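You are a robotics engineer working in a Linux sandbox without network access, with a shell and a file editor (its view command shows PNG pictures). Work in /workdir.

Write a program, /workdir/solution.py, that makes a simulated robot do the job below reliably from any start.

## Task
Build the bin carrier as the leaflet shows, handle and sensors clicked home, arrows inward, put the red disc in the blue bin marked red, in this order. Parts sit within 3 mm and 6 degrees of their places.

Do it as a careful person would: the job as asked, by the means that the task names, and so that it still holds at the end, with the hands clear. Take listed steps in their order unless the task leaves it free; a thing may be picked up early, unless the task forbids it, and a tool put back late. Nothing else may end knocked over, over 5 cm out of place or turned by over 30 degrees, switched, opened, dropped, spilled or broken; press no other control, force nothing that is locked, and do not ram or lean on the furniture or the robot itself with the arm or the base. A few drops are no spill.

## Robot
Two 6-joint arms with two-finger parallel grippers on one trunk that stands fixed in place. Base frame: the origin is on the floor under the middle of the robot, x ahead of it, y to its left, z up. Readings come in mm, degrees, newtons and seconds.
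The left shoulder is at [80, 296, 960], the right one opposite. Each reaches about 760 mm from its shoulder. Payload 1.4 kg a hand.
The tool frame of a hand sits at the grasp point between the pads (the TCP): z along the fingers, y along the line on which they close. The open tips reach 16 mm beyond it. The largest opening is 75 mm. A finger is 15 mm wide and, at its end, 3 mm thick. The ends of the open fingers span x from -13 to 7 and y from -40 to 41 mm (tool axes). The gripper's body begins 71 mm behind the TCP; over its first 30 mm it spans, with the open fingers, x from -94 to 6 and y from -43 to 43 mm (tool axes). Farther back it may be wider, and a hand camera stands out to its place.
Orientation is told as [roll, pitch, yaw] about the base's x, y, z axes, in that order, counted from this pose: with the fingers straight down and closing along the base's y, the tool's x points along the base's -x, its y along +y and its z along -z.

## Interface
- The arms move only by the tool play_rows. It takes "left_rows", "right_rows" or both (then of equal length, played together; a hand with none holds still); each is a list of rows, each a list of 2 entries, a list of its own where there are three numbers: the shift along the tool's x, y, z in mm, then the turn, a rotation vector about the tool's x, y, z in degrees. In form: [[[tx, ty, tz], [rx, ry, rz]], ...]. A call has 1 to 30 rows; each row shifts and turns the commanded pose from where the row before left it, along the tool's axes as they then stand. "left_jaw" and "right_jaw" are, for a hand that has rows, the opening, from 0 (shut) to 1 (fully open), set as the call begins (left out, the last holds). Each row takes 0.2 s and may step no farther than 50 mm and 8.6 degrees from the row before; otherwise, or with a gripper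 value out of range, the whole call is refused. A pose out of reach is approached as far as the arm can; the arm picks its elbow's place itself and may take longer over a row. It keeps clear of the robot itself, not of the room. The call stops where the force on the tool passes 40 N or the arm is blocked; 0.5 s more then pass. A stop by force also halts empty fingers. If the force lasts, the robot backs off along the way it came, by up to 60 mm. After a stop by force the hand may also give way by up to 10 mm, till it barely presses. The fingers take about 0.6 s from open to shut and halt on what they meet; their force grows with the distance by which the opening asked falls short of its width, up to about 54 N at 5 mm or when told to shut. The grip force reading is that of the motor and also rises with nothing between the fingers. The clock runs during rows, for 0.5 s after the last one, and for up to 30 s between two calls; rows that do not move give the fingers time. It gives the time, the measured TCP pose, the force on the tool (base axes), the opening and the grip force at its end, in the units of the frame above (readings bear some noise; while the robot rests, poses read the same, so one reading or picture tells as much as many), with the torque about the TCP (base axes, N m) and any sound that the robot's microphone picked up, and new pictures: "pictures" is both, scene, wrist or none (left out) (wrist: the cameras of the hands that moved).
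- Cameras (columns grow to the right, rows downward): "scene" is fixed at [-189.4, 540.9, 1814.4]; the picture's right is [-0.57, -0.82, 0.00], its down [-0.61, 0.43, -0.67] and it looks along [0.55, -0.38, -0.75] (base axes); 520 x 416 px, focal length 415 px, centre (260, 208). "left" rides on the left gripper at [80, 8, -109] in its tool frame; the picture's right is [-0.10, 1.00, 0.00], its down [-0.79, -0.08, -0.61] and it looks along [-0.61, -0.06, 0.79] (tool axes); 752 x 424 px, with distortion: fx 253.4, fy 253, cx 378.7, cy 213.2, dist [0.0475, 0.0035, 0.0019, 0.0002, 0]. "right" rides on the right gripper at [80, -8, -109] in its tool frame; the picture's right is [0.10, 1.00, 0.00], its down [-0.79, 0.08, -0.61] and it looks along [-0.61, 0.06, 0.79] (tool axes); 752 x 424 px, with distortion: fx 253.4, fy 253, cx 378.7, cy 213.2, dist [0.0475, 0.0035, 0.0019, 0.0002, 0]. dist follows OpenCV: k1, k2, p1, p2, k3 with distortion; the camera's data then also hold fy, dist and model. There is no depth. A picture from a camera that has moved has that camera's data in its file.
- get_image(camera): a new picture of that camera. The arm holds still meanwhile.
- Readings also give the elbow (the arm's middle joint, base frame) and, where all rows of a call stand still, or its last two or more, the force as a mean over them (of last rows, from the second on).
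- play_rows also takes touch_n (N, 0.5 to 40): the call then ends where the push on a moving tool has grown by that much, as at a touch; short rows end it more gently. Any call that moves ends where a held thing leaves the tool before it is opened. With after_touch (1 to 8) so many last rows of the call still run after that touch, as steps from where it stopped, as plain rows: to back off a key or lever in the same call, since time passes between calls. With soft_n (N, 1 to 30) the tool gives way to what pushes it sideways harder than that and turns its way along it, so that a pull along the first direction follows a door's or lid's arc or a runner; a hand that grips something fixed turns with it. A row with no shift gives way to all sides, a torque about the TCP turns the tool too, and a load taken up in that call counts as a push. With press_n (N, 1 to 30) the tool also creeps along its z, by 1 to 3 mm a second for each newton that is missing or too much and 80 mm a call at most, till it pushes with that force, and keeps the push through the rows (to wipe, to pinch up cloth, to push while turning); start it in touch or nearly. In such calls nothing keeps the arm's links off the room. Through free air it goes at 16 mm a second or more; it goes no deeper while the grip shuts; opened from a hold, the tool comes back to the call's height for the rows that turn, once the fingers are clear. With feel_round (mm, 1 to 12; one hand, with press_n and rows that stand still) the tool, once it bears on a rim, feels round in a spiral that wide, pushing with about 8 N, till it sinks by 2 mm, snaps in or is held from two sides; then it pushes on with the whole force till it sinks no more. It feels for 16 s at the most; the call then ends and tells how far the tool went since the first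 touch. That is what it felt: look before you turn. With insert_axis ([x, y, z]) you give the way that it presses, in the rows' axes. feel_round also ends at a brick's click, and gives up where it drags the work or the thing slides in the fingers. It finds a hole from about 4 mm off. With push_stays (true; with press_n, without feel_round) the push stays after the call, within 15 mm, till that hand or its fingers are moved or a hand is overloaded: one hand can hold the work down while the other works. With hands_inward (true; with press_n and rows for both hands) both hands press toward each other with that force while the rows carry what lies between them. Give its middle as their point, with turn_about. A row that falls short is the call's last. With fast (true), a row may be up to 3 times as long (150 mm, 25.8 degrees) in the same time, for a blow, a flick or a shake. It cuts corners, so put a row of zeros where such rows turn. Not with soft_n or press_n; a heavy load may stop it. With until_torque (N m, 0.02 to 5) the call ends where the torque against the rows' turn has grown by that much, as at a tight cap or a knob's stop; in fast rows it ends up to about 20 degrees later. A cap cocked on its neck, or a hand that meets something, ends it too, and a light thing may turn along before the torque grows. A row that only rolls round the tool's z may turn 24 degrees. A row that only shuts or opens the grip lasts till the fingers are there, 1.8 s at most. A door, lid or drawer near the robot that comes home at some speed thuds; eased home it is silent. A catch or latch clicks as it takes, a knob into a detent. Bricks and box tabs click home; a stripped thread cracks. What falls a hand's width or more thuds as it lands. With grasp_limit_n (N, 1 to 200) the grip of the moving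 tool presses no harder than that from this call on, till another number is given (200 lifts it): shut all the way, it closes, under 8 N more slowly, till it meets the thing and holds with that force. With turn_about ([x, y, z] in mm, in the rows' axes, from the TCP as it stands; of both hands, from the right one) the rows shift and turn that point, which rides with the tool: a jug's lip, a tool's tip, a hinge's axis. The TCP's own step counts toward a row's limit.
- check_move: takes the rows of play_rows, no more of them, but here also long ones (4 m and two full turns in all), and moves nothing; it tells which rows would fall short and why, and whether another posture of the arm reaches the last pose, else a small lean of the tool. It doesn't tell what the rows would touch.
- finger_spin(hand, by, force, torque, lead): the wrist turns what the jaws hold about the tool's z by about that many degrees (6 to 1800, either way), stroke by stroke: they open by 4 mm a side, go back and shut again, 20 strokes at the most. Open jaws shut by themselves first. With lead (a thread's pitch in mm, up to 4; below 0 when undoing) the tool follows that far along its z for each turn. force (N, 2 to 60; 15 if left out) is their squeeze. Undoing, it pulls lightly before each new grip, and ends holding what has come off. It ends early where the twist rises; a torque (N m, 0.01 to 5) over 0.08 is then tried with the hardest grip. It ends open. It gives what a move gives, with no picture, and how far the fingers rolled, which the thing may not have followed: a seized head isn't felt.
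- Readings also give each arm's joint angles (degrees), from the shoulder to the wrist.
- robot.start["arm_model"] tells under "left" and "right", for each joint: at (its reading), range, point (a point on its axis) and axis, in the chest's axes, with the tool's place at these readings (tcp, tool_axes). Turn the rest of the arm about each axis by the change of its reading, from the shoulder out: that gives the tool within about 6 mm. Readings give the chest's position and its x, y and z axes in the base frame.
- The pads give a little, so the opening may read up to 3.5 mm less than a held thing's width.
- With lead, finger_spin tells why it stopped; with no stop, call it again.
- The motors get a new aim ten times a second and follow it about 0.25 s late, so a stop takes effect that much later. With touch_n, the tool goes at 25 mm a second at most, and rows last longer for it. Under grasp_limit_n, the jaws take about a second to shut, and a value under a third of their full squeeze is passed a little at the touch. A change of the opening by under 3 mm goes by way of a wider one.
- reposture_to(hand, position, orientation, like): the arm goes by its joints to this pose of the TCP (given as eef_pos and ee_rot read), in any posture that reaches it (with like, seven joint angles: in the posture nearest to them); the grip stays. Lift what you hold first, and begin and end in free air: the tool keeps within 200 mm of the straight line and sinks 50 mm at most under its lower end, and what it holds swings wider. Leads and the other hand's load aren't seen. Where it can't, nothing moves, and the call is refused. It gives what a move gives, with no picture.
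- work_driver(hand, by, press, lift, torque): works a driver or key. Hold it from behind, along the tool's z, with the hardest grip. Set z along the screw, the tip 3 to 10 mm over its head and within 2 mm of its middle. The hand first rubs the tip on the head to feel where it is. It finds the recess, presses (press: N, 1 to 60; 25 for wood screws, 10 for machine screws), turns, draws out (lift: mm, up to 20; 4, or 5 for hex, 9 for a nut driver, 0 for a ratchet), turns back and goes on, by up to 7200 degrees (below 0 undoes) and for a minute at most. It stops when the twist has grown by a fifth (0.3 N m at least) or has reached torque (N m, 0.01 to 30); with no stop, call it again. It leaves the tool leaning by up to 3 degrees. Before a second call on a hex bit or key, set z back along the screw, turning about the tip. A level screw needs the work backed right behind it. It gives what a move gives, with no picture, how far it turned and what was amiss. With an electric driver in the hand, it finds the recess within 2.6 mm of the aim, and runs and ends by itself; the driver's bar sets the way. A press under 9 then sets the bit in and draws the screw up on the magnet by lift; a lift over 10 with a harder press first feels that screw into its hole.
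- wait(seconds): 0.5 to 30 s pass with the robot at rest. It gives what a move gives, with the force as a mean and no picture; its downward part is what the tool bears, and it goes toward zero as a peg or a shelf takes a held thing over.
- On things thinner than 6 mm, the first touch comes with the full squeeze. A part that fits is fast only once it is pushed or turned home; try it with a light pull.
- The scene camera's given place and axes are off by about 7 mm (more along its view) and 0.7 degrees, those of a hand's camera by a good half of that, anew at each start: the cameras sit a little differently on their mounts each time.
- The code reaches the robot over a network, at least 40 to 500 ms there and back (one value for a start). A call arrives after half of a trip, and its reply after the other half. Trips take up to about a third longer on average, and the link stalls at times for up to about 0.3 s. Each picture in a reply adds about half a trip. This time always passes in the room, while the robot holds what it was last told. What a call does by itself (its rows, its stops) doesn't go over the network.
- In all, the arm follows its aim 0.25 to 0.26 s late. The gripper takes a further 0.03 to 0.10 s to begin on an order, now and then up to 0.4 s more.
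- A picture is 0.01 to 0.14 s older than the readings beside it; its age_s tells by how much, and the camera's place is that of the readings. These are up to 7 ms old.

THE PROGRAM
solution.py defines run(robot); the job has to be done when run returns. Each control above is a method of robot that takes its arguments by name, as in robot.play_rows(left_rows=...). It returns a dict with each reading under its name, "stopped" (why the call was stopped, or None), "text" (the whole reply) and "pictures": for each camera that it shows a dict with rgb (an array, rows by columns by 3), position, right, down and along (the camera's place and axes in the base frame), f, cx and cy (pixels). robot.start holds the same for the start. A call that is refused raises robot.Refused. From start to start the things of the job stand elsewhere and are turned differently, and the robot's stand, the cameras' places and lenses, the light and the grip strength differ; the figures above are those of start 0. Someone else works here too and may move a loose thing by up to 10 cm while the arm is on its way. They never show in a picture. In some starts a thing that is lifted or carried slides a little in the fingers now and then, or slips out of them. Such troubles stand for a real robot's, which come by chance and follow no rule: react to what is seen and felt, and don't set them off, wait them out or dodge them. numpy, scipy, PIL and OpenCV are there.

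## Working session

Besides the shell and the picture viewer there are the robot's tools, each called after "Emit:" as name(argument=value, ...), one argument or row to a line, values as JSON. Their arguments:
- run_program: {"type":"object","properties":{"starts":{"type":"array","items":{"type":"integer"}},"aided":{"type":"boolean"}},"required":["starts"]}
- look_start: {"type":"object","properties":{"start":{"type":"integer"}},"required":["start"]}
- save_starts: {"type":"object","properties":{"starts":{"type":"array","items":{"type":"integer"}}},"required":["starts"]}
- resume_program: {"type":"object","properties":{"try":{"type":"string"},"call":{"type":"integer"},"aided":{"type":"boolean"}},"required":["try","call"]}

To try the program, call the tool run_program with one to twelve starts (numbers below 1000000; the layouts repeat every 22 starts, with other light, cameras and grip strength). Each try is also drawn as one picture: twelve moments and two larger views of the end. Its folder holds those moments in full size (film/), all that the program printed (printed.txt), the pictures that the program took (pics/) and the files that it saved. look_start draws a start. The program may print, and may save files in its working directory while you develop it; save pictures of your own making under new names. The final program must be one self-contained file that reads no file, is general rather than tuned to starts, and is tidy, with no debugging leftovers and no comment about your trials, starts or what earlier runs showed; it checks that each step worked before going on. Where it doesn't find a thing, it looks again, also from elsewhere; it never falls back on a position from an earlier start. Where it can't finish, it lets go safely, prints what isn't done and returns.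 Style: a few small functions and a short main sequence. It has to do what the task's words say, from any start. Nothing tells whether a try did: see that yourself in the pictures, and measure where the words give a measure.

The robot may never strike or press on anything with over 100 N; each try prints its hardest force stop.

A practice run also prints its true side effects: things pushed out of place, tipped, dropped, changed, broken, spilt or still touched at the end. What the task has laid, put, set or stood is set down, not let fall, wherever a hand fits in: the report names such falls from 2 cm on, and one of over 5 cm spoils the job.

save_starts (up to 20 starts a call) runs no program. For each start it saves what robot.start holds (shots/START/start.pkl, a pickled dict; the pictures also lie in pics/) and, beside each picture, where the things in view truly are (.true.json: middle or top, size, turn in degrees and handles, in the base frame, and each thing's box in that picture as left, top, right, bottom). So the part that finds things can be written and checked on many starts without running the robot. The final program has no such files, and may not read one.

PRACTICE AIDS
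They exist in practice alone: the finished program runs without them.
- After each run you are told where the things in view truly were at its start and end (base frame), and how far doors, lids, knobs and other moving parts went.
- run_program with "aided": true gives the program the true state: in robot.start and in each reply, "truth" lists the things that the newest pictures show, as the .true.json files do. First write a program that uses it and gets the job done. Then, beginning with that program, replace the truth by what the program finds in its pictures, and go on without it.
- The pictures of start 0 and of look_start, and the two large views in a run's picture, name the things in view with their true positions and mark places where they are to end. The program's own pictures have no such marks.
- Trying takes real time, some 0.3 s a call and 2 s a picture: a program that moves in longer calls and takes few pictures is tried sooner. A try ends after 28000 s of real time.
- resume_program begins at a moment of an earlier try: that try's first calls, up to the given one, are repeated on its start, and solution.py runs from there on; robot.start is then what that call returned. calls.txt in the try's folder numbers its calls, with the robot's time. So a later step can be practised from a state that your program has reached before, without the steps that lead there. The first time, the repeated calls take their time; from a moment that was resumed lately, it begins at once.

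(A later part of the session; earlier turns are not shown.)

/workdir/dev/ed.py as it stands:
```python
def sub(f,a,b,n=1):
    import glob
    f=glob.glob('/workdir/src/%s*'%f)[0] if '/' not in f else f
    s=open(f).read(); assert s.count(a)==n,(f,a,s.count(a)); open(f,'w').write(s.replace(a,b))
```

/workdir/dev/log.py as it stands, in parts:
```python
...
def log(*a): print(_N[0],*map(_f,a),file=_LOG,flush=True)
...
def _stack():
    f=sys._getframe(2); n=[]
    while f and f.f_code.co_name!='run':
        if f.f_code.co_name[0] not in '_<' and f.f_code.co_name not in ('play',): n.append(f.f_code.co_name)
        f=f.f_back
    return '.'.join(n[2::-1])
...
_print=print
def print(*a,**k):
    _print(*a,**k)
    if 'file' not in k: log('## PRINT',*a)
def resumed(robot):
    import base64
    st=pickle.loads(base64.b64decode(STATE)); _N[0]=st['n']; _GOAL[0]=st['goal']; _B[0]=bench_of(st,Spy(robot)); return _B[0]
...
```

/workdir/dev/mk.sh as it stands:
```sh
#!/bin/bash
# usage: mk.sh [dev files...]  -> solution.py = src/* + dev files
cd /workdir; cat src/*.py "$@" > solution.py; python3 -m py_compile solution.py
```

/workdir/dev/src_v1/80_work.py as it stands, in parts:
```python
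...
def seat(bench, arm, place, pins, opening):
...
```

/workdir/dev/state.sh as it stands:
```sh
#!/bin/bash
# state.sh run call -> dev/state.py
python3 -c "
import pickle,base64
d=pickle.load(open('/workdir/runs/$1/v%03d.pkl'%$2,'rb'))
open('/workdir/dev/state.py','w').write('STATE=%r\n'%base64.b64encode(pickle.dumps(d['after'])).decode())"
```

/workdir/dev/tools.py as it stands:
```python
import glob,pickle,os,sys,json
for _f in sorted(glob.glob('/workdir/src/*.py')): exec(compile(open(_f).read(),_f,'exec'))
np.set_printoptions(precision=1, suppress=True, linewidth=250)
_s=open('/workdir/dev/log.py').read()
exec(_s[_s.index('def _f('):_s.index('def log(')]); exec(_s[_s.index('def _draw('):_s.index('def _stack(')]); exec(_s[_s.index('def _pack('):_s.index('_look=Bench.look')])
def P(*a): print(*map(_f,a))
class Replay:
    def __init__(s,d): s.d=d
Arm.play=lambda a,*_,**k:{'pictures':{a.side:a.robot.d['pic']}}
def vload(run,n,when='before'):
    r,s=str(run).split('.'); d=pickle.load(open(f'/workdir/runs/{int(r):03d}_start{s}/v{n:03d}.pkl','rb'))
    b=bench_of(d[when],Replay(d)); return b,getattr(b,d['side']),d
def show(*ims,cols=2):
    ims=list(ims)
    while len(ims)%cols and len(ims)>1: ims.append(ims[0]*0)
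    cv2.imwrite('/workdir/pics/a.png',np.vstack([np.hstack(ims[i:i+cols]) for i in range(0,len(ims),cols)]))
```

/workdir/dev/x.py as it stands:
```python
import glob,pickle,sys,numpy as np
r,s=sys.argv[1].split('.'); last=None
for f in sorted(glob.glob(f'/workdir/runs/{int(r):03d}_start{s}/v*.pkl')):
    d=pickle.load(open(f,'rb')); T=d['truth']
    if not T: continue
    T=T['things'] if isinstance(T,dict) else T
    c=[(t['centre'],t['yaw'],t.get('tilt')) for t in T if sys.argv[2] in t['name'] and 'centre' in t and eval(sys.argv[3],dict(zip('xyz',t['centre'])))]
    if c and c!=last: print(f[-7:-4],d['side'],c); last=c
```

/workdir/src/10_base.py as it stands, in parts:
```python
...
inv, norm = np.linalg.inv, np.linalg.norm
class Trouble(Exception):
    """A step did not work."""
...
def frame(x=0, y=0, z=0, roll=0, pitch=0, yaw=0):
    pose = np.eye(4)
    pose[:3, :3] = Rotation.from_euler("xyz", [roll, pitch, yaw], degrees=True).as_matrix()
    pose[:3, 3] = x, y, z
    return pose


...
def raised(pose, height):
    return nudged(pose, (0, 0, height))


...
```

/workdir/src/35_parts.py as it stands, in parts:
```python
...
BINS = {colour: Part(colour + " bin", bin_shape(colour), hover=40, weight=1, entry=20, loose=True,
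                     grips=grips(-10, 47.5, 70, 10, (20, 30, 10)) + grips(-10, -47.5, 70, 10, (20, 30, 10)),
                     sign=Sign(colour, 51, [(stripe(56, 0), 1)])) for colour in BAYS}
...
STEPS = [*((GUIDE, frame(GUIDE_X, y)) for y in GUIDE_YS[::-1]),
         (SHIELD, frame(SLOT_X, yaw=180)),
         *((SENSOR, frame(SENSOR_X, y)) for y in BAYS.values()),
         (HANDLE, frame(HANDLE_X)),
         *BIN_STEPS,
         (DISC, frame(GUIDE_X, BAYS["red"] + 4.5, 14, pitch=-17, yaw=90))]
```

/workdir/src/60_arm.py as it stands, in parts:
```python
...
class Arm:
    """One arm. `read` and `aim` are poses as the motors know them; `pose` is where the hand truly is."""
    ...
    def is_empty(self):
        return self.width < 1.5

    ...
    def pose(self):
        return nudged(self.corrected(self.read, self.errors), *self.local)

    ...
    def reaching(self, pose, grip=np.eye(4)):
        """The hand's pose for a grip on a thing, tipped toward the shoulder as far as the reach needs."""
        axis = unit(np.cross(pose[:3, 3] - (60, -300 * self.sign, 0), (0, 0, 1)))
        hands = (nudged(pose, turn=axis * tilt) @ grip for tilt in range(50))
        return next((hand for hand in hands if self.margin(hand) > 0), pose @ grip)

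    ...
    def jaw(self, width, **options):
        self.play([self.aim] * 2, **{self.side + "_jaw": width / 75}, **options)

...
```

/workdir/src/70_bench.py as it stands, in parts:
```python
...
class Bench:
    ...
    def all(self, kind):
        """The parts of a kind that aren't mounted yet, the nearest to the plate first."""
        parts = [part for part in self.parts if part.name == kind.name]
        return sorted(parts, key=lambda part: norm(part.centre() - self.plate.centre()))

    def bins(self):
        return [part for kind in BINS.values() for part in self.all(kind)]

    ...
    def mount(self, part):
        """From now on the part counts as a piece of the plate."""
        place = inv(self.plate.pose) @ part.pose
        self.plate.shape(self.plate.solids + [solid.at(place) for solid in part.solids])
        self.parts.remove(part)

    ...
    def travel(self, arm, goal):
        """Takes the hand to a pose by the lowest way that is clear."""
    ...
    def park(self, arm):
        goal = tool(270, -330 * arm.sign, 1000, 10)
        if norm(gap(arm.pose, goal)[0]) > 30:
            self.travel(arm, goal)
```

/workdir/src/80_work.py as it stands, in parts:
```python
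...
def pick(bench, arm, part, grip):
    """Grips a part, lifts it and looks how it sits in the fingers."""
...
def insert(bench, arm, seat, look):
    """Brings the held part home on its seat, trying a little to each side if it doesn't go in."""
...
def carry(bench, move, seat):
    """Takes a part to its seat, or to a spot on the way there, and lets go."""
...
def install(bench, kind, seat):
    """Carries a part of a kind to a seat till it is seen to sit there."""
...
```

```bash
cd /workdir && awk '/## PLAN/{printf "\n%s %s %s:", $1,$7,$8} / grip </{sub(/.* grip /,""); printf " %s", $0}' runs/024_start74/log.txt | cut -c1-190; echo; cat dev/slides.py | head -20; grep -E 'insert.travel l' runs/02[24]_*/log.txt | grep -E 'w (8|9)\.' | wc -l
```

```text
55 right guide: <-6.8 0.0 22.9 -0.1 -15.1 0.3> <-7.0 0.0 23.2 -0.2 -14.9 0.4>
73 left guide: <-7.9 0.0 22.7 -0.6 -14.9 0.1> <-7.9 0.0 22.8 -0.2 -14.8 -0.1> <-8.1 0.1 22.9 0.2 -14.8 -0.0>
99 right guide: <-7.7 0.0 19.9 0.2 -25.2 0.3> <-7.9 -0.0 21.7 -0.1 -25.7 0.4> <-8.0 -0.0 21.7 -0.2 -25.6 0.5>
124 right guide:
132 right guide: <-6.9 -0.0 22.5 0.3 -15.1 0.1> <-7.3 -0.1 23.0 0.9 -14.9 -0.0> <-7.3 -0.1 23.0 0.7 -15.0 0.1>
154 right guide: <-7.2 -0.0 19.2 -0.1 -15.5 0.1> <-7.6 -0.0 19.5 0.2 -15.2 -0.0> <-7.5 -0.0 19.4 0.2 -15.3 -0.1>
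177 left shield: <0.0 -71.7 62.0 0.0 15.5 -90.0> <0.0 -71.7 62.0 0.0 15.5 -90.0> <0.0 -71.7 62.0 0.0 15.5 -90.0> <0.0 -71.7 62.0 0.0 15.5 -90.0> <0.0 -71.7 62.0 0.0 15.5 -90.0> <0.0 -71.7 62
244 right sensor: <-6.4 -0.2 20.9 -0.2 -21.6 0.4> <-5.8 -0.2 20.5 -0.2 -21.2 1.4> <-6.1 -0.3 20.7 0.2 -20.7 1.6>
273 right sensor: <-6.4 -0.1 21.0 -0.7 -11.6 -0.2> <-6.3 -0.1 21.2 -0.6 -10.4 0.6> <-6.2 -0.2 21.1 -0.5 -10.3 0.6>
303 right sensor: <-5.5 -0.2 22.1 -0.0 -11.0 0.6> <-5.3 -0.2 22.2 -0.0 -10.1 0.7> <-5.7 -0.2 22.6 -0.2 -10.5 0.7> <-5.8 -0.2 22.7 -0.3 -10.7 0.6> <-5.9 -0.2 22.7 -0.5 -10.8 0.6>
339 right handle: <0.0 -8.2 37.6 -0.1 -20.0 90.3> <-0.0 -8.1 37.5 0.0 -20.0 90.4> <0.1 -8.3 37.9 0.2 -19.7 90.5>
365 left green: <-10.4 47.3 69.4 -0.0 -30.1 0.2> <-10.3 47.3 69.5 -0.3 -30.1 0.2> <-10.2 47.3 69.3 -0.4 -30.1 0.3> <-10.5 47.4 69.8 -0.3 -30.0 0.2>
396 right green: <-12.7 47.6 74.5 -1.3 -22.3 0.8> <-12.7 47.6 74.7 -1.2 -22.3 0.9> <-12.8 47.6 74.7 -1.2 -22.3 0.8> <-12.8 47.6 74.7 -1.2 -22.3 0.9>
426 left white: <-10.6 47.4 69.2 -0.0 -20.2 0.4> <-10.5 47.5 69.1 -0.6 -20.2 0.6> <-10.6 47.5 69.5 -0.6 -20.0 0.6> <-10.5 47.5 69.6 -0.9 -19.9 0.6>
456 left red: <-6.5 47.4 69.7 -0.2 -18.5 0.2>

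exec(open('/workdir/dev/tools.py').read())
import re
for pat in sys.argv[1:]:
  for r in sorted(glob.glob('/workdir/runs/%03d_*'%int(pat))):
    n=0; last=None
    for f in sorted(glob.glob(r+'/v*.pkl')):
        d=pickle.load(open(f,'rb')); i=0 if d['side']=='right' else 1
        a,b=d['before']['arms'][i],d['after']['arms'][i]
        if a['held'] is None: continue
        name=d['before']['parts'][a['held']]['name']; n+=1
        s,t=gap(inv(a['grip']),inv(b['grip']))
        if norm(s)>3.5 or norm(t)>4: P(r[-11:],f[-8:-4],name,s,t)
    # width flicks
    prev=None
    for l in open(r+'/log.txt'):
        m=re.search(r'^(\d+) +(\S+) [lr] <.*> w (\S+) F.* off',l)
        if m:
            w=float(m[3])
            if prev is not None and abs(w-prev)>0.6: print(r[-11:],m[1],m[2],'width',prev,w)
            prev=w
43
```

```bash
cd /workdir && cp -r src dev/src_v6 && python3 - <<'E'
import sys; sys.path.insert(0,'dev')
from ed import sub
sub('80','''def dab(arm''','''def bring(bench, arm, seat):
    """Takes the held part above its seat. A bin goes low along the front of the shield, so that it can't fall far."""
    part = arm.held
    stops = [raised(seat, part.entry + 40)]
    if part in bench.bins():
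        way = max(min(part.pose[1, 3], 290) - seat[1, 3], 1)
        stops = [seat @ frame(-25, aside, 64) for aside in np.arange(0, way, 130)[::-1]]
    for stop in stops:
        bench.travel(arm, arm.reaching(stop, arm.grip))


def dab(arm''')
sub('80','''    bench.travel(arm, arm.reaching(raised(seat, part.entry + 40), arm.grip))
''','''    bring(bench, arm, seat)
''')
E
cat > /tmp/a.py <<'E'
exec(open('/workdir/dev/tools.py').read())
import re
def pl(a,aims,step=30,**k):
    for x in aims:
        a.read=a.aim=x; p=inv(b.plate.pose)@a.pose@inv(a.grip); T.append(p[:3,3])
    a.held.pose=a.pose@inv(a.grip)
for run in ['24.74','24.69','24.72','24.66','22.40','22.7']:
  r,s=run.split('.'); L=open(f'runs/0{r}_start{s}/log.txt').read()
  for m in re.finditer(r'(\d+) +carry.pick.move',L):
    b,arm,d=vload(run,int(m[1])+1,'after'); Arm.play=pl
    if 'bin' not in arm.held.name: continue
    T=[]; bring(b,arm,b.plate.pose@dict(STEPS)[BINS[arm.held.name[:-4]]])
    print(run,arm.held.name,' '.join('%.0f'%t[2] for t in T),T[-1])
E
python3 /tmp/a.py
```

```text
24.74 green bin 23 35 47 58 68 68 72 71 71 70 70 69 69 68 68 73 74 74 74 73 71 69 69 74 77 78 80 80 81 81 80 79 77 75 73 70 70 [ -11.5 -127.3   69.9]
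24.74 green bin 33 50 67 67 [ -11.9 -123.9   66.9]
24.74 white bin 33 39 45 51 56 60 64 67 67 70 70 69 69 68 68 67 67 71 72 73 72 72 70 68 68 [-11.7  -2.8  68.2]
24.74 red bin 24 33 40 47 52 57 61 64 66 67 67 67 67 69 69 69 69 68 68 67 67 [-11.7 121.9  67.2]
24.69 green bin 20 33 46 57 67 67 71 71 70 70 69 69 68 68 68 72 73 73 73 71 69 69 74 76 78 79 80 80 80 79 78 77 75 72 69 69 [ -12.  -127.    69.5]
24.69 white bin 19 28 37 45 52 58 63 67 67 69 69 69 69 68 68 67 67 71 72 72 72 71 70 68 68 [-12.4  -2.6  68. ]
24.69 red bin 23 32 39 46 53 58 62 66 68 70 71 71 70 68 68 72 71 71 70 70 69 69 68 68 [-10.7 121.4  68.2]
24.72 green bin 22 35 47 58 68 68 72 72 71 71 70 70 69 69 69 73 74 75 74 73 71 69 69 74 77 79 81 82 83 84 84 83 82 81 80 78 76 73 70 70 [ -11.6 -127.2   69.9]
24.72 white bin 19 28 36 43 50 56 62 67 67 69 69 69 69 68 68 67 67 71 72 73 72 72 70 68 68 [-12.2  -2.7  68.1]
24.72 red bin 27 35 42 48 54 58 62 65 67 68 68 67 67 70 70 69 69 69 68 67 67 [-11.5 121.8  67.4]
24.66 green bin 22 35 47 58 68 68 71 71 70 70 69 69 68 68 68 73 74 74 73 71 69 69 74 76 77 78 79 79 79 78 76 75 72 70 70 [ -11.8 -127.2   69.6]
24.66 white bin 22 33 43 52 60 67 67 70 69 69 69 68 68 68 67 67 71 72 72 72 71 70 68 68 [-12.1  -2.7  68. ]
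24.66 red bin 28 35 42 48 53 58 62 65 68 70 71 72 72 71 69 66 66 69 69 69 69 68 68 67 67 67 [-12.  121.9  67. ]
22.40 green bin 22 35 47 58 68 68 72 71 71 70 70 69 69 68 68 73 74 74 74 73 71 69 69 74 76 78 79 80 81 80 80 79 77 75 73 70 70 [ -11.6 -127.2   69.8]
22.40 white bin 19 28 36 44 51 57 62 67 67 70 69 69 69 68 68 67 67 71 72 72 72 72 70 68 68 [-12.   -2.6  68. ]
22.40 white bin 44 58 68 68 [-12.4  -0.3  67.6]
22.40 red bin 26 34 41 47 53 58 62 65 67 69 70 70 69 67 67 70 70 69 69 68 68 67 67 [-11.4 121.9  67.3]
22.40 red bin 47 65 84 103 105 107 87 67 [-11.4 121.8  67.4]
22.7 green bin 21 38 53 68 68 72 71 71 70 70 69 69 68 68 73 74 74 73 71 69 69 74 76 78 79 80 80 80 79 78 77 75 73 70 70 [ -11.5 -127.4   69.9]
22.7 white bin 23 31 39 46 52 58 63 67 67 70 69 69 69 68 68 67 67 71 72 72 72 71 70 68 68 [-11.9  -2.7  68.1]
22.7 red bin 29 37 45 51 57 61 65 68 70 71 71 70 68 68 72 71 71 70 70 69 69 68 68 [-10.2 121.5  68.4]
22.7 red bin 45 60 68 68 [-11.5 121.8  67.5]
```

```bash
cd /workdir && cat > dev/drop2.py <<'E'

import random
_rng=random.Random(SEED); _DROPS=collections.Counter()
_play=Arm.play
def _dropplay(self,aims,step=30,**o):
    if self.held and step==40 and 'bring' in _stack() and _DROPS[self.held.name]<DROP.get(self.held.name[-3:],0) and len(aims)>4 and _rng.random()<CHANCE:
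        _DROPS[self.held.name]+=1
        k=_rng.randrange(1,len(aims)-2)
        _play(self,aims[:k],step)
        log('## PRINT DROP',inv(_B[0].plate.pose)@self.held.pose)
        with contextlib.suppress(Trouble): _play(self,aims[k:k+3],step,**{self.side+'_jaw':(self.width+6)/75})
        with contextlib.suppress(Trouble): self.jaw(0)
        if not self.is_empty(): log('## PRINT still held',self.width); return
        raise Trouble('test drop')
    return _play(self,aims,step,**o)
Arm.play=_dropplay
def print(*a,**k):
    if 'file' in k: _print(*a,**k)
    else: log('## PRINT',*a)
def run(robot):
    bench=resumed(robot)
    kind=STEPS[FIRST-1][0]
    if not kind.loose: bench.mount(bench.all(kind)[0])
    try:
        for kind, seat in STEPS[FIRST:LAST]: install(bench, kind, bench.plate.pose @ seat)
    except Trouble as t: print(t)
    for arm in bench.arms: bench.park(arm)
E
grep -H 'HOME True handle' runs/024_*/log.txt | cut -c1-40 | tr '\n' ' '; dev/state.sh 024_start69 $(grep 'HOME True handle' runs/024_start69/log.txt | cut -d' ' -f1); echo "SEED=1;DROP={'bin':2};FIRST=9;LAST=12;CHANCE=.5" >> dev/state.py; dev/mk.sh dev/log.py dev/state.py dev/drop2.py
```

```text
runs/024_start66/log.txt:347 ## HOME Tru runs/024_start67/log.txt:357 ## HOME Tru runs/024_start68/log.txt:349 ## HOME Tru runs/024_start69/log.txt:350 ## HOME Tru runs/024_start70/log.txt:350 ## HOME Tru runs/024_start72/log.txt:350 ## HOME Tru runs/024_start74/log.txt:365 ## HOME Tru runs/024_start75/log.txt:371 ## HOME Tru 
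```

Emit:
resume_program(
  try="024_start69",
  call=350,
  aided=true,
)

```text
start 69: the program ran to its end; ended at 842 s after 180 calls; force stops 0; side effects: none; picture: runs/025_start69/film.png
truly, at the start (base frame, mm): carrier plate middle [483.0, -11.0, 876.0], turned -97.0 degrees; bin guide middle [385.0, -274.0, 866.0], turned -89.0 degrees; bin guide middle [386.0, -326.0, 866.0], turned -89.0 degrees; bin guide middle [387.0, -378.0, 866.0], turned -89.0 degrees; bin guide middle [387.0, -430.0, 866.0], turned -89.0 degrees; splash shield middle [557.0, 435.0, 906.0], turned -89.0 degrees; carrier bin middle [438.0, 571.0, 895.0], turned -89.0 degrees; carrier bin middle [439.0, 434.0, 895.0], turned -89.0 degrees; carrier bin middle [440.0, 297.0, 895.0], turned -89.0 degrees; bin sensor middle [342.0, -487.0, 865.0], turned -89.0 degrees; pull handle middle [390.0, -607.0, 876.0], turned 1.0 degrees; red disc middle [389.0, -551.0, 890.0], turned 91.0 degrees; guide parts tray middle [387.0, -439.0, 869.0], turned -89.0 degrees; bin kit tray middle [470.0, 434.0, 866.0], turned -89.0 degrees; top machine drawer middle [429.0, -545.0, 692.0], slid to 0.0 (shut 0.0, open 360.0); carrier leaflet middle [613.0, -465.0, 983.0], turned -89.0 degrees
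truly, at the end (base frame, mm): carrier plate middle [386.0, -12.0, 876.0], turned -90.0 degrees; bin guide middle [395.0, 174.0, 872.0], turned -90.0 degrees; bin guide middle [396.0, 50.0, 872.0], turned -90.0 degrees; bin guide middle [396.0, -74.0, 872.0], turned -90.0 degrees; bin guide middle [397.0, -198.0, 872.0], turned -90.0 degrees; splash shield middle [474.0, -12.0, 912.0], turned 90.0 degrees; carrier bin middle [397.0, 111.0, 901.0], turned -90.0 degrees; carrier bin middle [398.0, -13.0, 901.0], turned -90.0 degrees; carrier bin middle [398.0, -136.0, 901.0], turned -90.0 degrees; bin sensor middle [319.0, -136.0, 871.0], turned -90.0 degrees; bin sensor middle [319.0, 112.0, 871.0], turned -89.0 degrees; bin sensor middle [319.0, -12.0, 871.0], turned -89.0 degrees; pull handle middle [295.0, -12.0, 882.0], turned 90.0 degrees; red disc middle [389.0, -551.0, 890.0], turned 91.0 degrees; blue bin marked red top [405.0, 111.0, 865.0], turned -90.0 degrees; guide parts tray middle [387.0, -439.0, 869.0], turned -89.0 degrees
truly, parts that move: top machine drawer slides from 0 (shut) to 360 (open) mm: 0 at the start, 0 to 0 on the way, 0 at the end; bin drawer slides from 0 (shut) to 170 (open) mm: 0 at the start, 0 to 0 on the way, 0 at the end; second cupboard door turns from 0 (shut) to 110 (open) degrees: 0 at the start, 0 to 0 on the way, 0 at the end
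```

```bash
cd /workdir; grep -E '## (PRINT|REFOUND|HOME|CLIP)|!!' runs/025_start69/log.txt | cut -c1-120 | head -50
```

```text
363 ## PRINT DROP <43.1 310.9 16.8 0.2 -0.3 -0.2>
365 ## PRINT Trying again: test drop
370 ## REFOUND green bin <439.7 302.0 856.8 -0.2 -0.1 -1.0> 0.87/257
381 ## PRINT DROP <34.6 300.4 33.6 -0.0 -0.8 -1.0>
383 ## PRINT Trying again: test drop
388 ## REFOUND green bin <428.8 292.7 857.4 -0.1 0.0 -0.9> 0.83/244
419 ## HOME True green bin [1.2 1.2 0.3] <11.8 -122.8 0.3 0.0 -0.0 0.1> 0.81/216
431 ## PRINT DROP <-7.5 206.5 64.6 -0.7 -0.2 -0.2>
433 ## PRINT Trying again: test drop
438 ## REFOUND white bin <396.2 227.8 868.3 -8.8 7.3 4.6> 0.59/142
450 ## PRINT DROP <-13.6 129.0 65.3 -0.7 -0.3 -0.3>
452 ## PRINT Trying again: test drop
457 ## REFOUND white bin <386.6 115.4 868.3 -0.4 4.4 0.3> 0.85/144
483 ## HOME True white bin [0.7 -1.4 0.6] <11.3 -1.4 0.6 -0.0 -0.0 -0.3> 0.81/171
497 ## PRINT DROP <-8.5 179.7 62.8 -0.4 0.4 -0.3>
499 ## PRINT Trying again: test drop
504 ## REFOUND red bin <378.5 172.3 881.9 0.1 0.2 -1.0> 0.95/198
529 ## HOME True red bin [0.7 -0.4 0.4] <11.3 123.6 0.4 -0.0 -0.0 -0.0> 0.85/181
```

```bash
cd /workdir && for f in runs/02[1-4]_*/log.txt; do echo -n "$(echo $f | cut -c6-16):$(grep -c 'heard: snap' $f) "; done; echo; python3 dev/x.py 24.70 'bin sensor' 'y<-100 and y>-200' | tail; grep -E '^(3[12][0-9]) ' runs/024_start70/log.txt | cut -c1-175 | sed -n 5,20p
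```

```text
021_start19:4 021_start23:4 021_start27:0 021_start30:4 021_start35:4 021_start40:4 021_start48:4 021_start7/:5 022_start27:4 022_start40:4 022_start51:4 022_start55:4 022_start63:4 022_start7/:4 023_start27:4 024_start66:4 024_start67:4 024_start68:4 024_start69:4 024_start70:4 024_start72:4 024_start74:4 024_start75:4 
315 right [([322.0, -140.0, 920.0], -90.0, 1)]
317 right [([321.0, -140.0, 888.0], -90.0, 2)]
326 right [([323.0, -137.0, 872.0], -90.0, 2)]
314     carry.insert.travel r <320.2 -142.2 926.4 -0.6 -11.1 0.6> w 29.5 F [1.3 1.1 0.5] off [-0.4 -2.8 44.9 0.2 0.5 0.3]
315   look r local [-3.0 0.7 0.2 0.2 -0.2 -0.3] pl:0.88/860 se:0.95/91 G:0.47/42 sh:0.76/43 off [1.0 -2.6 47.3 1.6 -1.1 0.3] grip <-5.8 0.0 19.1 -1.8 -9.5 0.1>
316     insert.settle.move r <321.0 -141.9 896.5 -1.7 -9.1 0.5> w 29.5 F [-0.2 0.7 1.3] off [-0.0 -2.7 15.2 0.2 0.4 0.3]
317   look r local [-2.9 0.3 0.2 0.2 -0.2 -0.3] pl:0.92/790 se:0.94/90 G:0.00/22 sh:0.00/11 off [-0.3 -2.5 15.4 0.1 0.7 0.5] grip <-6.0 0.0 19.2 -1.8 -9.9 0.0>
318     insert.engage.dab r <322.3 -140.6 887.0 -1.6 -9.5 0.2> w 29.5 F [1.0 -0.2 3.5] off [1.4 -1.5 5.6 0.2 0.3 0.1]
319     insert.engage.dab r <320.8 -141.3 886.7 -1.5 -10.0 0.1> w 29.5 F [-1.9 -1.9 3.9] off [0.1 -2.1 5.4 0.3 -0.1 -0.0]
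320     insert.engage.dab r <320.6 -139.3 886.8 -1.6 -9.9 0.3> w 29.5 F [1.4 0.3 4.3] off [-0.2 -0.1 5.4 0.2 -0.0 0.2]
321 !! None ['heard: snap']
321     insert.engage.move r <322.4 -139.9 879.9 -2.2 -10.2 0.2> w 29.5 F [0.2 -0.7 14.9] off [1.7 -0.9 -1.4 -0.4 -0.3 -0.0]
322     carry.release.move r <322.7 -139.7 880.4 -1.8 -10.2 0.1> w 29.5 F [3.8 3.5 1.8]
323     carry.release.jaw r <321.9 -141.8 881.2 -2.5 -10.0 0.2> w 41.5 F [0.2 1.2 0.0]
324     carry.release.move r <315.3 -144.5 913.3 -2.6 -9.7 0.3> w 41.5 F [-0.1 -0.4 -0.4]
325     install.is_home.travel r <342.9 -141.6 976.1 0.0 -10.0 0.0> w 41.5 F [-2.4 -0.2 -0.8]
326   look r local [-3.9 1.5 0.3 0.1 -0.4 -0.1] pl:0.90/1068 se:0.99/99 G:0.38/60 sh:0.80/113
326 ## HOME True sensor [0.1 0.4 -0.1] <-66.3 -123.6 -0.1 -0.0 -0.0 0.0> 0.99/99
326 ## PLAN t=516 cpu=50 3.0 right handle [<-0.0 -8.0 39.0 0.0 -20.0 90.0> 16] <386.0 -617.1 856.4 0.0 0.0 -91.9> <302.4 -15.2 862.0 -0.0 0.0 0.2>
```

```bash
cd /workdir && cat > /tmp/a.py <<'E'
import glob,pickle,re,collections
C=collections.Counter()
for f in sorted(glob.glob('runs/0[12][0-9]_*/log.txt')):
    if f<'runs/016': continue
    for m in re.finditer(r'(\d+) ## HOME True (sensor|handle) .*<(\S+) (\S+)',open(f).read()):
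        try: T=pickle.load(open(f[:-7]+'v%03d.pkl'%int(m[1]),'rb'))['truth']
        except Exception: continue
        T=T['things'] if isinstance(T,dict) else T
        for t in T:
            if m[2] in t['name'] and 'centre' in t and abs(t['centre'][1]-float(m[4]))<40:
                C[m[2],t['centre'][2],t['tilt'],tuple(t.get('foot_top_z',()))]+=1
                if t['tilt']>1: print(f,m[1],t['centre'],t['tilt'])
print(C)
E
python3 /tmp/a.py
```

```text
runs/016_start3/log.txt 291 [320.0, -13.0, 871.0] 2
runs/018_start15/log.txt 286 [325.0, -18.0, 872.0] 2
runs/018_start15/log.txt 330 [325.0, -142.0, 872.0] 3
runs/018_start17/log.txt 278 [339.0, -4.0, 871.0] 2
runs/018_start17/log.txt 303 [339.0, -128.0, 871.0] 2
runs/021_start35/log.txt 325 [335.0, -16.0, 871.0] 2
runs/021_start35/log.txt 353 [334.0, -140.0, 871.0] 2
runs/021_start40/log.txt 316 [327.0, -133.0, 871.0] 2
runs/021_start7/log.txt 462 [331.0, -142.0, 871.0] 2
runs/021_start7/log.txt 492 [305.0, -18.0, 882.0] 3
runs/022_start40/log.txt 333 [328.0, -8.0, 871.0] 2
runs/024_start67/log.txt 333 [343.0, -139.0, 871.0] 2
runs/024_start70/log.txt 326 [323.0, -137.0, 872.0] 2
Counter({('sensor', 871.0, 0, (862.0, 880.0)): 54, ('sensor', 871.0, 1, (862.0, 880.0)): 25, ('handle', 882.0, 0, (862.0, 902.0)): 22, ('sensor', 871.0, 2, (862.0, 881.0)): 9, ('handle', 882.0, 1, (862.0, 902.0)): 7, ('sensor', 871.0, 1, (862.0, 881.0)): 6, ('sensor', 872.0, 1, (862.0, 881.0)): 2, ('handle', 882.0, 1, (862.0, 903.0)): 2, ('sensor', 872.0, 2, (862.0, 881.0)): 2, ('sensor', 872.0, 3, (862.0, 882.0)): 1, ('handle', 882.0, 0, (862.0, 903.0)): 1, ('handle', 882.0, 3, (862.0, 903.0)): 1})
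```

```bash
cd /workdir && dev/mk.sh; awk 'length>120{print FNR": "length}' solution.py; dev/mk.sh dev/log.py
```

```text
(no output)
```

Emit:
run_program(
  starts=[71,76,79,80,81,82,83,96],
  aided=true,
)

```text
start 71: the program ran to its end; ended at 893 s after 503 calls; force stops 0; side effects: none; picture: runs/026_start71/film.png
truly, at the start (base frame, mm): carrier plate middle [491.0, -26.0, 876.0], turned -90.0 degrees; bin guide middle [397.0, -301.0, 866.0], turned -89.0 degrees; bin guide middle [398.0, -353.0, 866.0], turned -89.0 degrees; bin guide middle [398.0, -405.0, 866.0], turned -89.0 degrees; bin guide middle [399.0, -457.0, 866.0], turned -89.0 degrees; splash shield middle [547.0, 434.0, 906.0], turned -92.0 degrees; carrier bin middle [434.0, 575.0, 895.0], turned -92.0 degrees; carrier bin middle [430.0, 438.0, 895.0], turned -92.0 degrees; carrier bin middle [425.0, 301.0, 895.0], turned -92.0 degrees; bin sensor middle [354.0, -514.0, 865.0], turned -89.0 degrees; bin sensor middle [400.0, -514.0, 865.0], turned -89.0 degrees; bin sensor middle [446.0, -513.0, 865.0], turned -89.0 degrees; pull handle middle [402.0, -634.0, 876.0], turned 1.0 degrees; red disc middle [401.0, -578.0, 890.0], turned 91.0 degrees; blue bin marked red top [442.0, 575.0, 859.0], turned -92.0 degrees; guide parts tray middle [399.0, -466.0, 869.0], turned -89.0 degrees
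truly, at the end (base frame, mm): carrier plate middle [389.0, -20.0, 876.0], turned -90.0 degrees; bin guide middle [399.0, 167.0, 872.0], turned -89.0 degrees; bin guide middle [399.0, 43.0, 872.0], turned -89.0 degrees; bin guide middle [400.0, -82.0, 872.0], turned -89.0 degrees; bin guide middle [400.0, -206.0, 872.0], turned -90.0 degrees; splash shield middle [477.0, -19.0, 912.0], turned 90.0 degrees; carrier bin middle [401.0, 104.0, 901.0], turned -89.0 degrees; carrier bin middle [401.0, -19.0, 901.0], turned -90.0 degrees; carrier bin middle [402.0, -143.0, 901.0], turned -90.0 degrees; bin sensor middle [322.0, -20.0, 871.0], turned -89.0 degrees; bin sensor middle [322.0, 104.0, 871.0], turned -88.0 degrees; bin sensor middle [323.0, -144.0, 871.0], turned -90.0 degrees; pull handle middle [298.0, -20.0, 882.0], turned 91.0 degrees; red disc middle [398.0, 107.0, 867.0], turned 167.0 degrees; blue bin marked red top [408.0, 104.0, 865.0], turned -89.0 degrees; guide parts tray middle [399.0, -466.0, 869.0], turned -89.0 degrees
Trying again: stopped in row 1 (right hand): the held thing left the tool; the commanded pose is now the measured one

start 76: the program ran to its end; ended at 818 s after 474 calls; force stops 0; side effects: none; picture: runs/026_start76/film.png
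truly, at the start (base frame, mm): carrier plate middle [469.0, -3.0, 876.0], turned -88.0 degrees; bin guide middle [379.0, -270.0, 866.0], turned -86.0 degrees; bin guide middle [386.0, -329.0, 866.0], turned -76.0 degrees; bin guide middle [386.0, -373.0, 866.0], turned -86.0 degrees; bin guide middle [389.0, -425.0, 866.0], turned -86.0 degrees; splash shield middle [553.0, 431.0, 906.0], turned -91.0 degrees; carrier bin middle [439.0, 571.0, 895.0], turned -91.0 degrees; carrier bin middle [436.0, 434.0, 895.0], turned -91.0 degrees; carrier bin middle [433.0, 297.0, 895.0], turned -91.0 degrees; bin sensor middle [347.0, -485.0, 865.0], turned -86.0 degrees; bin sensor middle [393.0, -482.0, 865.0], turned -86.0 degrees; bin sensor middle [439.0, -479.0, 865.0], turned -86.0 degrees; pull handle middle [401.0, -602.0, 876.0], turned 4.0 degrees; red disc middle [397.0, -546.0, 890.0], turned 94.0 degrees; blue bin marked red top [446.0, 571.0, 859.0], turned -91.0 degrees; guide parts tray middle [390.0, -434.0, 869.0], turned -86.0 degrees
truly, at the end (base frame, mm): carrier plate middle [400.0, -9.0, 876.0], turned -90.0 degrees; bin guide middle [410.0, 177.0, 872.0], turned -90.0 degrees; bin guide middle [409.0, 53.0, 872.0], turned -90.0 degrees; bin guide middle [410.0, -71.0, 872.0], turned -90.0 degrees; bin guide middle [410.0, -195.0, 872.0], turned -90.0 degrees; splash shield middle [488.0, -10.0, 912.0], turned 90.0 degrees; carrier bin middle [412.0, 114.0, 901.0], turned -90.0 degrees; carrier bin middle [409.0, -8.0, 901.0], turned -90.0 degrees; carrier bin middle [412.0, -133.0, 901.0], turned -90.0 degrees; bin sensor middle [333.0, -133.0, 871.0], turned -89.0 degrees; bin sensor middle [332.0, -9.0, 871.0], turned -89.0 degrees; bin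 sensor middle [332.0, 115.0, 871.0], turned -89.0 degrees; pull handle middle [309.0, -9.0, 882.0], turned 90.0 degrees; red disc middle [408.0, 116.0, 867.0], turned -157.0 degrees; blue bin marked red top [419.0, 114.0, 865.0], turned -90.0 degrees; guide parts tray middle [390.0, -434.0, 869.0], turned -86.0 degrees

start 79: the program ran to its end; ended at 857 s after 488 calls; force stops 0; side effects: none; picture: runs/026_start79/film.png
truly, at the start (base frame, mm): carrier plate middle [451.0, -17.0, 876.0], turned -86.0 degrees; bin guide middle [416.0, -281.0, 866.0], turned -91.0 degrees; bin guide middle [415.0, -333.0, 866.0], turned -91.0 degrees; bin guide middle [414.0, -385.0, 866.0], turned -91.0 degrees; bin guide middle [413.0, -437.0, 866.0], turned -91.0 degrees; splash shield middle [567.0, 441.0, 906.0], turned -82.0 degrees; carrier bin middle [432.0, 561.0, 895.0], turned -82.0 degrees; carrier bin middle [451.0, 425.0, 895.0], turned -82.0 degrees; carrier bin middle [470.0, 290.0, 895.0], turned -82.0 degrees; bin sensor middle [366.0, -493.0, 865.0], turned -91.0 degrees; bin sensor middle [412.0, -494.0, 865.0], turned -91.0 degrees; bin sensor middle [458.0, -495.0, 865.0], turned -91.0 degrees; pull handle middle [409.0, -614.0, 876.0], turned -1.0 degrees; red disc middle [410.0, -558.0, 890.0], turned 89.0 degrees; blue bin marked red top [440.0, 562.0, 859.0], turned -82.0 degrees; guide parts tray middle [413.0, -446.0, 869.0], turned -91.0 degrees
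truly, at the end (base frame, mm): carrier plate middle [401.0, -16.0, 876.0], turned -90.0 degrees; bin guide middle [412.0, 170.0, 872.0], turned -90.0 degrees; bin guide middle [411.0, 45.0, 872.0], turned -91.0 degrees; bin guide middle [410.0, -78.0, 872.0], turned -90.0 degrees; bin guide middle [409.0, -203.0, 872.0], turned -90.0 degrees; splash shield middle [489.0, -17.0, 912.0], turned 90.0 degrees; carrier bin middle [412.0, 107.0, 901.0], turned -92.0 degrees; carrier bin middle [412.0, -15.0, 901.0], turned -91.0 degrees; carrier bin middle [412.0, -141.0, 901.0], turned -90.0 degrees; bin sensor middle [334.0, 108.0, 871.0], turned -90.0 degrees; bin sensor middle [333.0, -16.0, 871.0], turned -90.0 degrees; bin sensor middle [333.0, -140.0, 871.0], turned -91.0 degrees; pull handle middle [309.0, -16.0, 882.0], turned 90.0 degrees; red disc middle [412.0, 104.0, 867.0], turned 155.0 degrees; blue bin marked red top [419.0, 107.0, 865.0], turned -92.0 degrees; guide parts tray middle [413.0, -446.0, 869.0], turned -91.0 degrees

start 80: the program ran to its end; ended at 1033 s after 494 calls; force stops 0; side effects: none; picture: runs/026_start80/film.png
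truly, at the start (base frame, mm): carrier plate middle [487.0, -13.0, 876.0], turned -101.0 degrees; bin guide middle [390.0, -290.0, 866.0], turned -90.0 degrees; bin guide middle [390.0, -342.0, 866.0], turned -90.0 degrees; bin guide middle [390.0, -394.0, 866.0], turned -90.0 degrees; bin guide middle [390.0, -446.0, 866.0], turned -90.0 degrees; splash shield middle [552.0, 433.0, 906.0], turned -87.0 degrees; carrier bin middle [428.0, 565.0, 895.0], turned -87.0 degrees; carrier bin middle [435.0, 428.0, 895.0], turned -87.0 degrees; carrier bin middle [441.0, 291.0, 895.0], turned -87.0 degrees; bin sensor middle [344.0, -503.0, 865.0], turned -90.0 degrees; bin sensor middle [390.0, -503.0, 865.0], turned -90.0 degrees; bin sensor middle [436.0, -503.0, 865.0], turned -90.0 degrees; pull handle middle [390.0, -623.0, 876.0], turned 0.0 degrees; red disc middle [390.0, -567.0, 890.0], turned 90.0 degrees; blue bin marked red top [436.0, 565.0, 859.0], turned -87.0 degrees; guide parts tray middle [390.0, -455.0, 869.0], turned -90.0 degrees
truly, at the end (base frame, mm): carrier plate middle [382.0, -12.0, 876.0], turned -90.0 degrees; bin guide middle [391.0, 175.0, 872.0], turned -89.0 degrees; bin guide middle [392.0, 50.0, 872.0], turned -90.0 degrees; bin guide middle [393.0, -73.0, 872.0], turned -90.0 degrees; bin guide middle [393.0, -198.0, 872.0], turned -90.0 degrees; splash shield middle [470.0, -12.0, 912.0], turned 90.0 degrees; carrier bin middle [393.0, 111.0, 901.0], turned -90.0 degrees; carrier bin middle [393.0, -11.0, 901.0], turned -90.0 degrees; carrier bin middle [393.0, -135.0, 901.0], turned -90.0 degrees; bin sensor middle [315.0, 112.0, 871.0], turned -89.0 degrees; bin sensor middle [315.0, -12.0, 871.0], turned -89.0 degrees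; bin sensor middle [316.0, -136.0, 871.0], turned -90.0 degrees; pull handle middle [291.0, -12.0, 882.0], turned 90.0 degrees; red disc middle [393.0, 116.0, 867.0], turned 162.0 degrees; blue bin marked red top [401.0, 111.0, 865.0], turned -90.0 degrees; guide parts tray middle [390.0, -455.0, 869.0], turned -90.0 degrees
Trying again: the white bin has been moved
Trying again: the red bin is not where it was

start 81: the program ran to its end; ended at 1317 s after 669 calls; force stops 1, the hardest at 40 N; side effects: none; picture: runs/026_start81/film.png
truly, at the start (base frame, mm): carrier plate middle [461.0, -19.0, 876.0], turned -86.0 degrees; bin guide middle [390.0, -289.0, 866.0], turned -92.0 degrees; bin guide middle [388.0, -341.0, 866.0], turned -92.0 degrees; bin guide middle [387.0, -393.0, 866.0], turned -92.0 degrees; bin guide middle [386.0, -445.0, 866.0], turned -92.0 degrees; splash shield middle [549.0, 417.0, 906.0], turned -87.0 degrees; carrier bin middle [425.0, 549.0, 895.0], turned -87.0 degrees; carrier bin middle [431.0, 412.0, 895.0], turned -87.0 degrees; carrier bin middle [437.0, 275.0, 895.0], turned -87.0 degrees; bin sensor middle [338.0, -501.0, 865.0], turned -92.0 degrees; bin sensor middle [384.0, -502.0, 865.0], turned -92.0 degrees; bin sensor middle [430.0, -503.0, 865.0], turned -92.0 degrees; pull handle middle [381.0, -622.0, 876.0], turned -2.0 degrees; red disc middle [382.0, -566.0, 890.0], turned 88.0 degrees; blue bin marked red top [432.0, 549.0, 859.0], turned -87.0 degrees; guide parts tray middle [385.0, -454.0, 869.0], turned -92.0 degrees
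truly, at the end (base frame, mm): carrier plate middle [391.0, -18.0, 876.0], turned -90.0 degrees; bin guide middle [402.0, 168.0, 872.0], turned -90.0 degrees; bin guide middle [401.0, 44.0, 872.0], turned -90.0 degrees; bin guide middle [401.0, -80.0, 872.0], turned -90.0 degrees; bin guide middle [400.0, -204.0, 872.0], turned -90.0 degrees; splash shield middle [478.0, -18.0, 912.0], turned 90.0 degrees; carrier bin middle [425.0, 549.0, 895.0], turned -88.0 degrees; carrier bin middle [435.0, 428.0, 895.0], turned -77.0 degrees; carrier bin middle [478.0, 307.0, 907.0], turned -84.0 degrees; bin sensor middle [324.0, 106.0, 871.0], turned -89.0 degrees; bin sensor middle [324.0, -18.0, 871.0], turned -89.0 degrees; bin sensor middle [323.0, -142.0, 871.0], turned -89.0 degrees; pull handle middle [300.0, -18.0, 882.0], turned 90.0 degrees; red disc middle [382.0, -566.0, 890.0], turned 88.0 degrees; blue bin marked red top [432.0, 549.0, 859.0], turned -88.0 degrees; guide parts tray middle [385.0, -454.0, 869.0], turned -92.0 degrees
Trying again: the green bin does not go in
Trying again: not found: green bin
Trying again: not found: green bin
Trying again: not found: green bin
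Trying again: not found: green bin
Trying again: not found: green bin
Trying again: not found: green bin
Trying again: not found: green bin
Trying again: not found: green bin
Trying again: not found: green bin
Stopped: the green bin could not be put in its place. Not done: green bin, white bin, red bin, disc

start 82: the program ran to its end; ended at 867 s after 547 calls; force stops 0; side effects: disc red was dropped, not set down; red disc was let fall 8 cm into its place; picture: runs/026_start82/film.png
truly, at the start (base frame, mm): carrier plate middle [471.0, -12.0, 876.0], turned -92.0 degrees; bin guide middle [399.0, -298.0, 866.0], turned -91.0 degrees; bin guide middle [399.0, -350.0, 866.0], turned -91.0 degrees; bin guide middle [398.0, -402.0, 866.0], turned -91.0 degrees; bin guide middle [397.0, -454.0, 866.0], turned -91.0 degrees; splash shield middle [563.0, 433.0, 906.0], turned -88.0 degrees; carrier bin middle [440.0, 565.0, 895.0], turned -88.0 degrees; carrier bin middle [445.0, 428.0, 895.0], turned -88.0 degrees; carrier bin middle [450.0, 291.0, 895.0], turned -88.0 degrees; bin sensor middle [350.0, -511.0, 865.0], turned -91.0 degrees; bin sensor middle [396.0, -511.0, 865.0], turned -91.0 degrees; bin sensor middle [442.0, -512.0, 865.0], turned -91.0 degrees; pull handle middle [394.0, -631.0, 876.0], turned -1.0 degrees; red disc middle [395.0, -575.0, 890.0], turned 89.0 degrees; blue bin marked red top [447.0, 566.0, 859.0], turned -88.0 degrees; guide parts tray middle [397.0, -463.0, 869.0], turned -91.0 degrees
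truly, at the end (base frame, mm): carrier plate middle [399.0, -11.0, 876.0], turned -90.0 degrees; bin guide middle [409.0, 175.0, 872.0], turned -90.0 degrees; bin guide middle [409.0, 52.0, 872.0], turned -90.0 degrees; bin guide middle [409.0, -72.0, 872.0], turned -90.0 degrees; bin guide middle [409.0, -197.0, 872.0], turned -90.0 degrees; splash shield middle [487.0, -11.0, 912.0], turned 90.0 degrees; carrier bin middle [411.0, 114.0, 901.0], turned -90.0 degrees; carrier bin middle [409.0, -10.0, 901.0], turned -90.0 degrees; carrier bin middle [411.0, -133.0, 901.0], turned -90.0 degrees; bin sensor middle [331.0, 113.0, 871.0], turned -89.0 degrees; bin sensor middle [332.0, -11.0, 872.0], turned -90.0 degrees; bin sensor middle [332.0, -135.0, 871.0], turned -90.0 degrees; pull handle middle [308.0, -11.0, 883.0], turned 90.0 degrees; blue bin marked red top [419.0, 114.0, 865.0], turned -90.0 degrees; guide parts tray middle [397.0, -463.0, 869.0], turned -91.0 degrees; bin kit tray middle [466.0, 429.0, 866.0], turned -87.0 degrees

start 83: the program ran to its end; ended at 795 s after 505 calls; force stops 0; side effects: none; picture: runs/026_start83/film.png
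truly, at the start (base frame, mm): carrier plate middle [510.0, 1.0, 876.0], turned -88.0 degrees; bin guide middle [417.0, -264.0, 866.0], turned -92.0 degrees; bin guide middle [415.0, -316.0, 866.0], turned -92.0 degrees; bin guide middle [412.0, -367.0, 866.0], turned -92.0 degrees; bin guide middle [410.0, -419.0, 866.0], turned -92.0 degrees; splash shield middle [554.0, 430.0, 906.0], turned -91.0 degrees; carrier bin middle [438.0, 568.0, 895.0], turned -91.0 degrees; carrier bin middle [436.0, 431.0, 895.0], turned -91.0 degrees; carrier bin middle [435.0, 294.0, 895.0], turned -91.0 degrees; bin sensor middle [362.0, -474.0, 865.0], turned -92.0 degrees; bin sensor middle [408.0, -476.0, 865.0], turned -92.0 degrees; bin sensor middle [454.0, -478.0, 865.0], turned -92.0 degrees; pull handle middle [402.0, -596.0, 876.0], turned -2.0 degrees; red disc middle [405.0, -540.0, 890.0], turned 88.0 degrees; blue bin marked red top [446.0, 568.0, 859.0], turned -91.0 degrees; guide parts tray middle [410.0, -428.0, 869.0], turned -92.0 degrees
truly, at the end (base frame, mm): carrier plate middle [404.0, -1.0, 876.0], turned -89.0 degrees; bin guide middle [412.0, 185.0, 872.0], turned -89.0 degrees; bin guide middle [413.0, 61.0, 872.0], turned -89.0 degrees; bin guide middle [414.0, -63.0, 872.0], turned -89.0 degrees; bin guide middle [415.0, -187.0, 872.0], turned -90.0 degrees; splash shield middle [491.0, -1.0, 912.0], turned 91.0 degrees; carrier bin middle [413.0, 123.0, 901.0], turned -89.0 degrees; carrier bin middle [415.0, 0.0, 901.0], turned -89.0 degrees; carrier bin middle [416.0, -125.0, 901.0], turned -89.0 degrees; bin sensor middle [335.0, 122.0, 871.0], turned -89.0 degrees; bin sensor middle [337.0, -2.0, 871.0], turned -90.0 degrees; bin sensor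 middle [338.0, -126.0, 871.0], turned -90.0 degrees; pull handle middle [313.0, -2.0, 882.0], turned 91.0 degrees; red disc middle [414.0, 125.0, 867.0], turned -170.0 degrees; blue bin marked red top [421.0, 123.0, 865.0], turned -89.0 degrees; guide parts tray middle [410.0, -428.0, 869.0], turned -92.0 degrees
Trying again: stopped in row 1 (left hand): the held thing left the tool; the commanded pose is now the measured one
Trying again: the guide is not where it was

start 96: the program ran to its end; ended at 750 s after 476 calls; force stops 1, the hardest at 40 N; side effects: none; picture: runs/026_start96/film.png
truly, at the start (base frame, mm): carrier plate middle [456.0, 1.0, 876.0], turned -89.0 degrees; bin guide middle [407.0, -267.0, 866.0], turned -88.0 degrees; bin guide middle [409.0, -319.0, 866.0], turned -88.0 degrees; bin guide middle [411.0, -371.0, 866.0], turned -88.0 degrees; bin guide middle [413.0, -423.0, 866.0], turned -88.0 degrees; splash shield middle [553.0, 435.0, 906.0], turned -87.0 degrees; carrier bin middle [427.0, 566.0, 895.0], turned -87.0 degrees; carrier bin middle [435.0, 429.0, 895.0], turned -87.0 degrees; carrier bin middle [443.0, 292.0, 895.0], turned -87.0 degrees; bin sensor middle [369.0, -482.0, 865.0], turned -88.0 degrees; bin sensor middle [415.0, -480.0, 865.0], turned -88.0 degrees; bin sensor middle [461.0, -478.0, 865.0], turned -88.0 degrees; pull handle middle [420.0, -600.0, 876.0], turned 2.0 degrees; red disc middle [418.0, -544.0, 890.0], turned 92.0 degrees; blue bin marked red top [435.0, 566.0, 859.0], turned -87.0 degrees; guide parts tray middle [413.0, -432.0, 869.0], turned -88.0 degrees
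truly, at the end (base frame, mm): carrier plate middle [405.0, -5.0, 876.0], turned -90.0 degrees; bin guide middle [414.0, 181.0, 872.0], turned -89.0 degrees; bin guide middle [415.0, 57.0, 872.0], turned -89.0 degrees; bin guide middle [416.0, -67.0, 872.0], turned -89.0 degrees; bin guide middle [417.0, -191.0, 872.0], turned -90.0 degrees; splash shield middle [493.0, -5.0, 912.0], turned 91.0 degrees; carrier bin middle [417.0, 120.0, 901.0], turned -89.0 degrees; carrier bin middle [416.0, -4.0, 901.0], turned -89.0 degrees; carrier bin middle [418.0, -129.0, 901.0], turned -89.0 degrees; bin sensor middle [339.0, -130.0, 871.0], turned -88.0 degrees; bin sensor middle [337.0, 118.0, 871.0], turned -89.0 degrees; bin sensor middle [338.0, -6.0, 871.0], turned -89.0 degrees; pull handle middle [314.0, -6.0, 882.0], turned 91.0 degrees; red disc middle [414.0, 119.0, 867.0], turned -169.0 degrees; blue bin marked red top [424.0, 120.0, 865.0], turned -89.0 degrees; guide parts tray middle [413.0, -432.0, 869.0], turned -88.0 degrees
```

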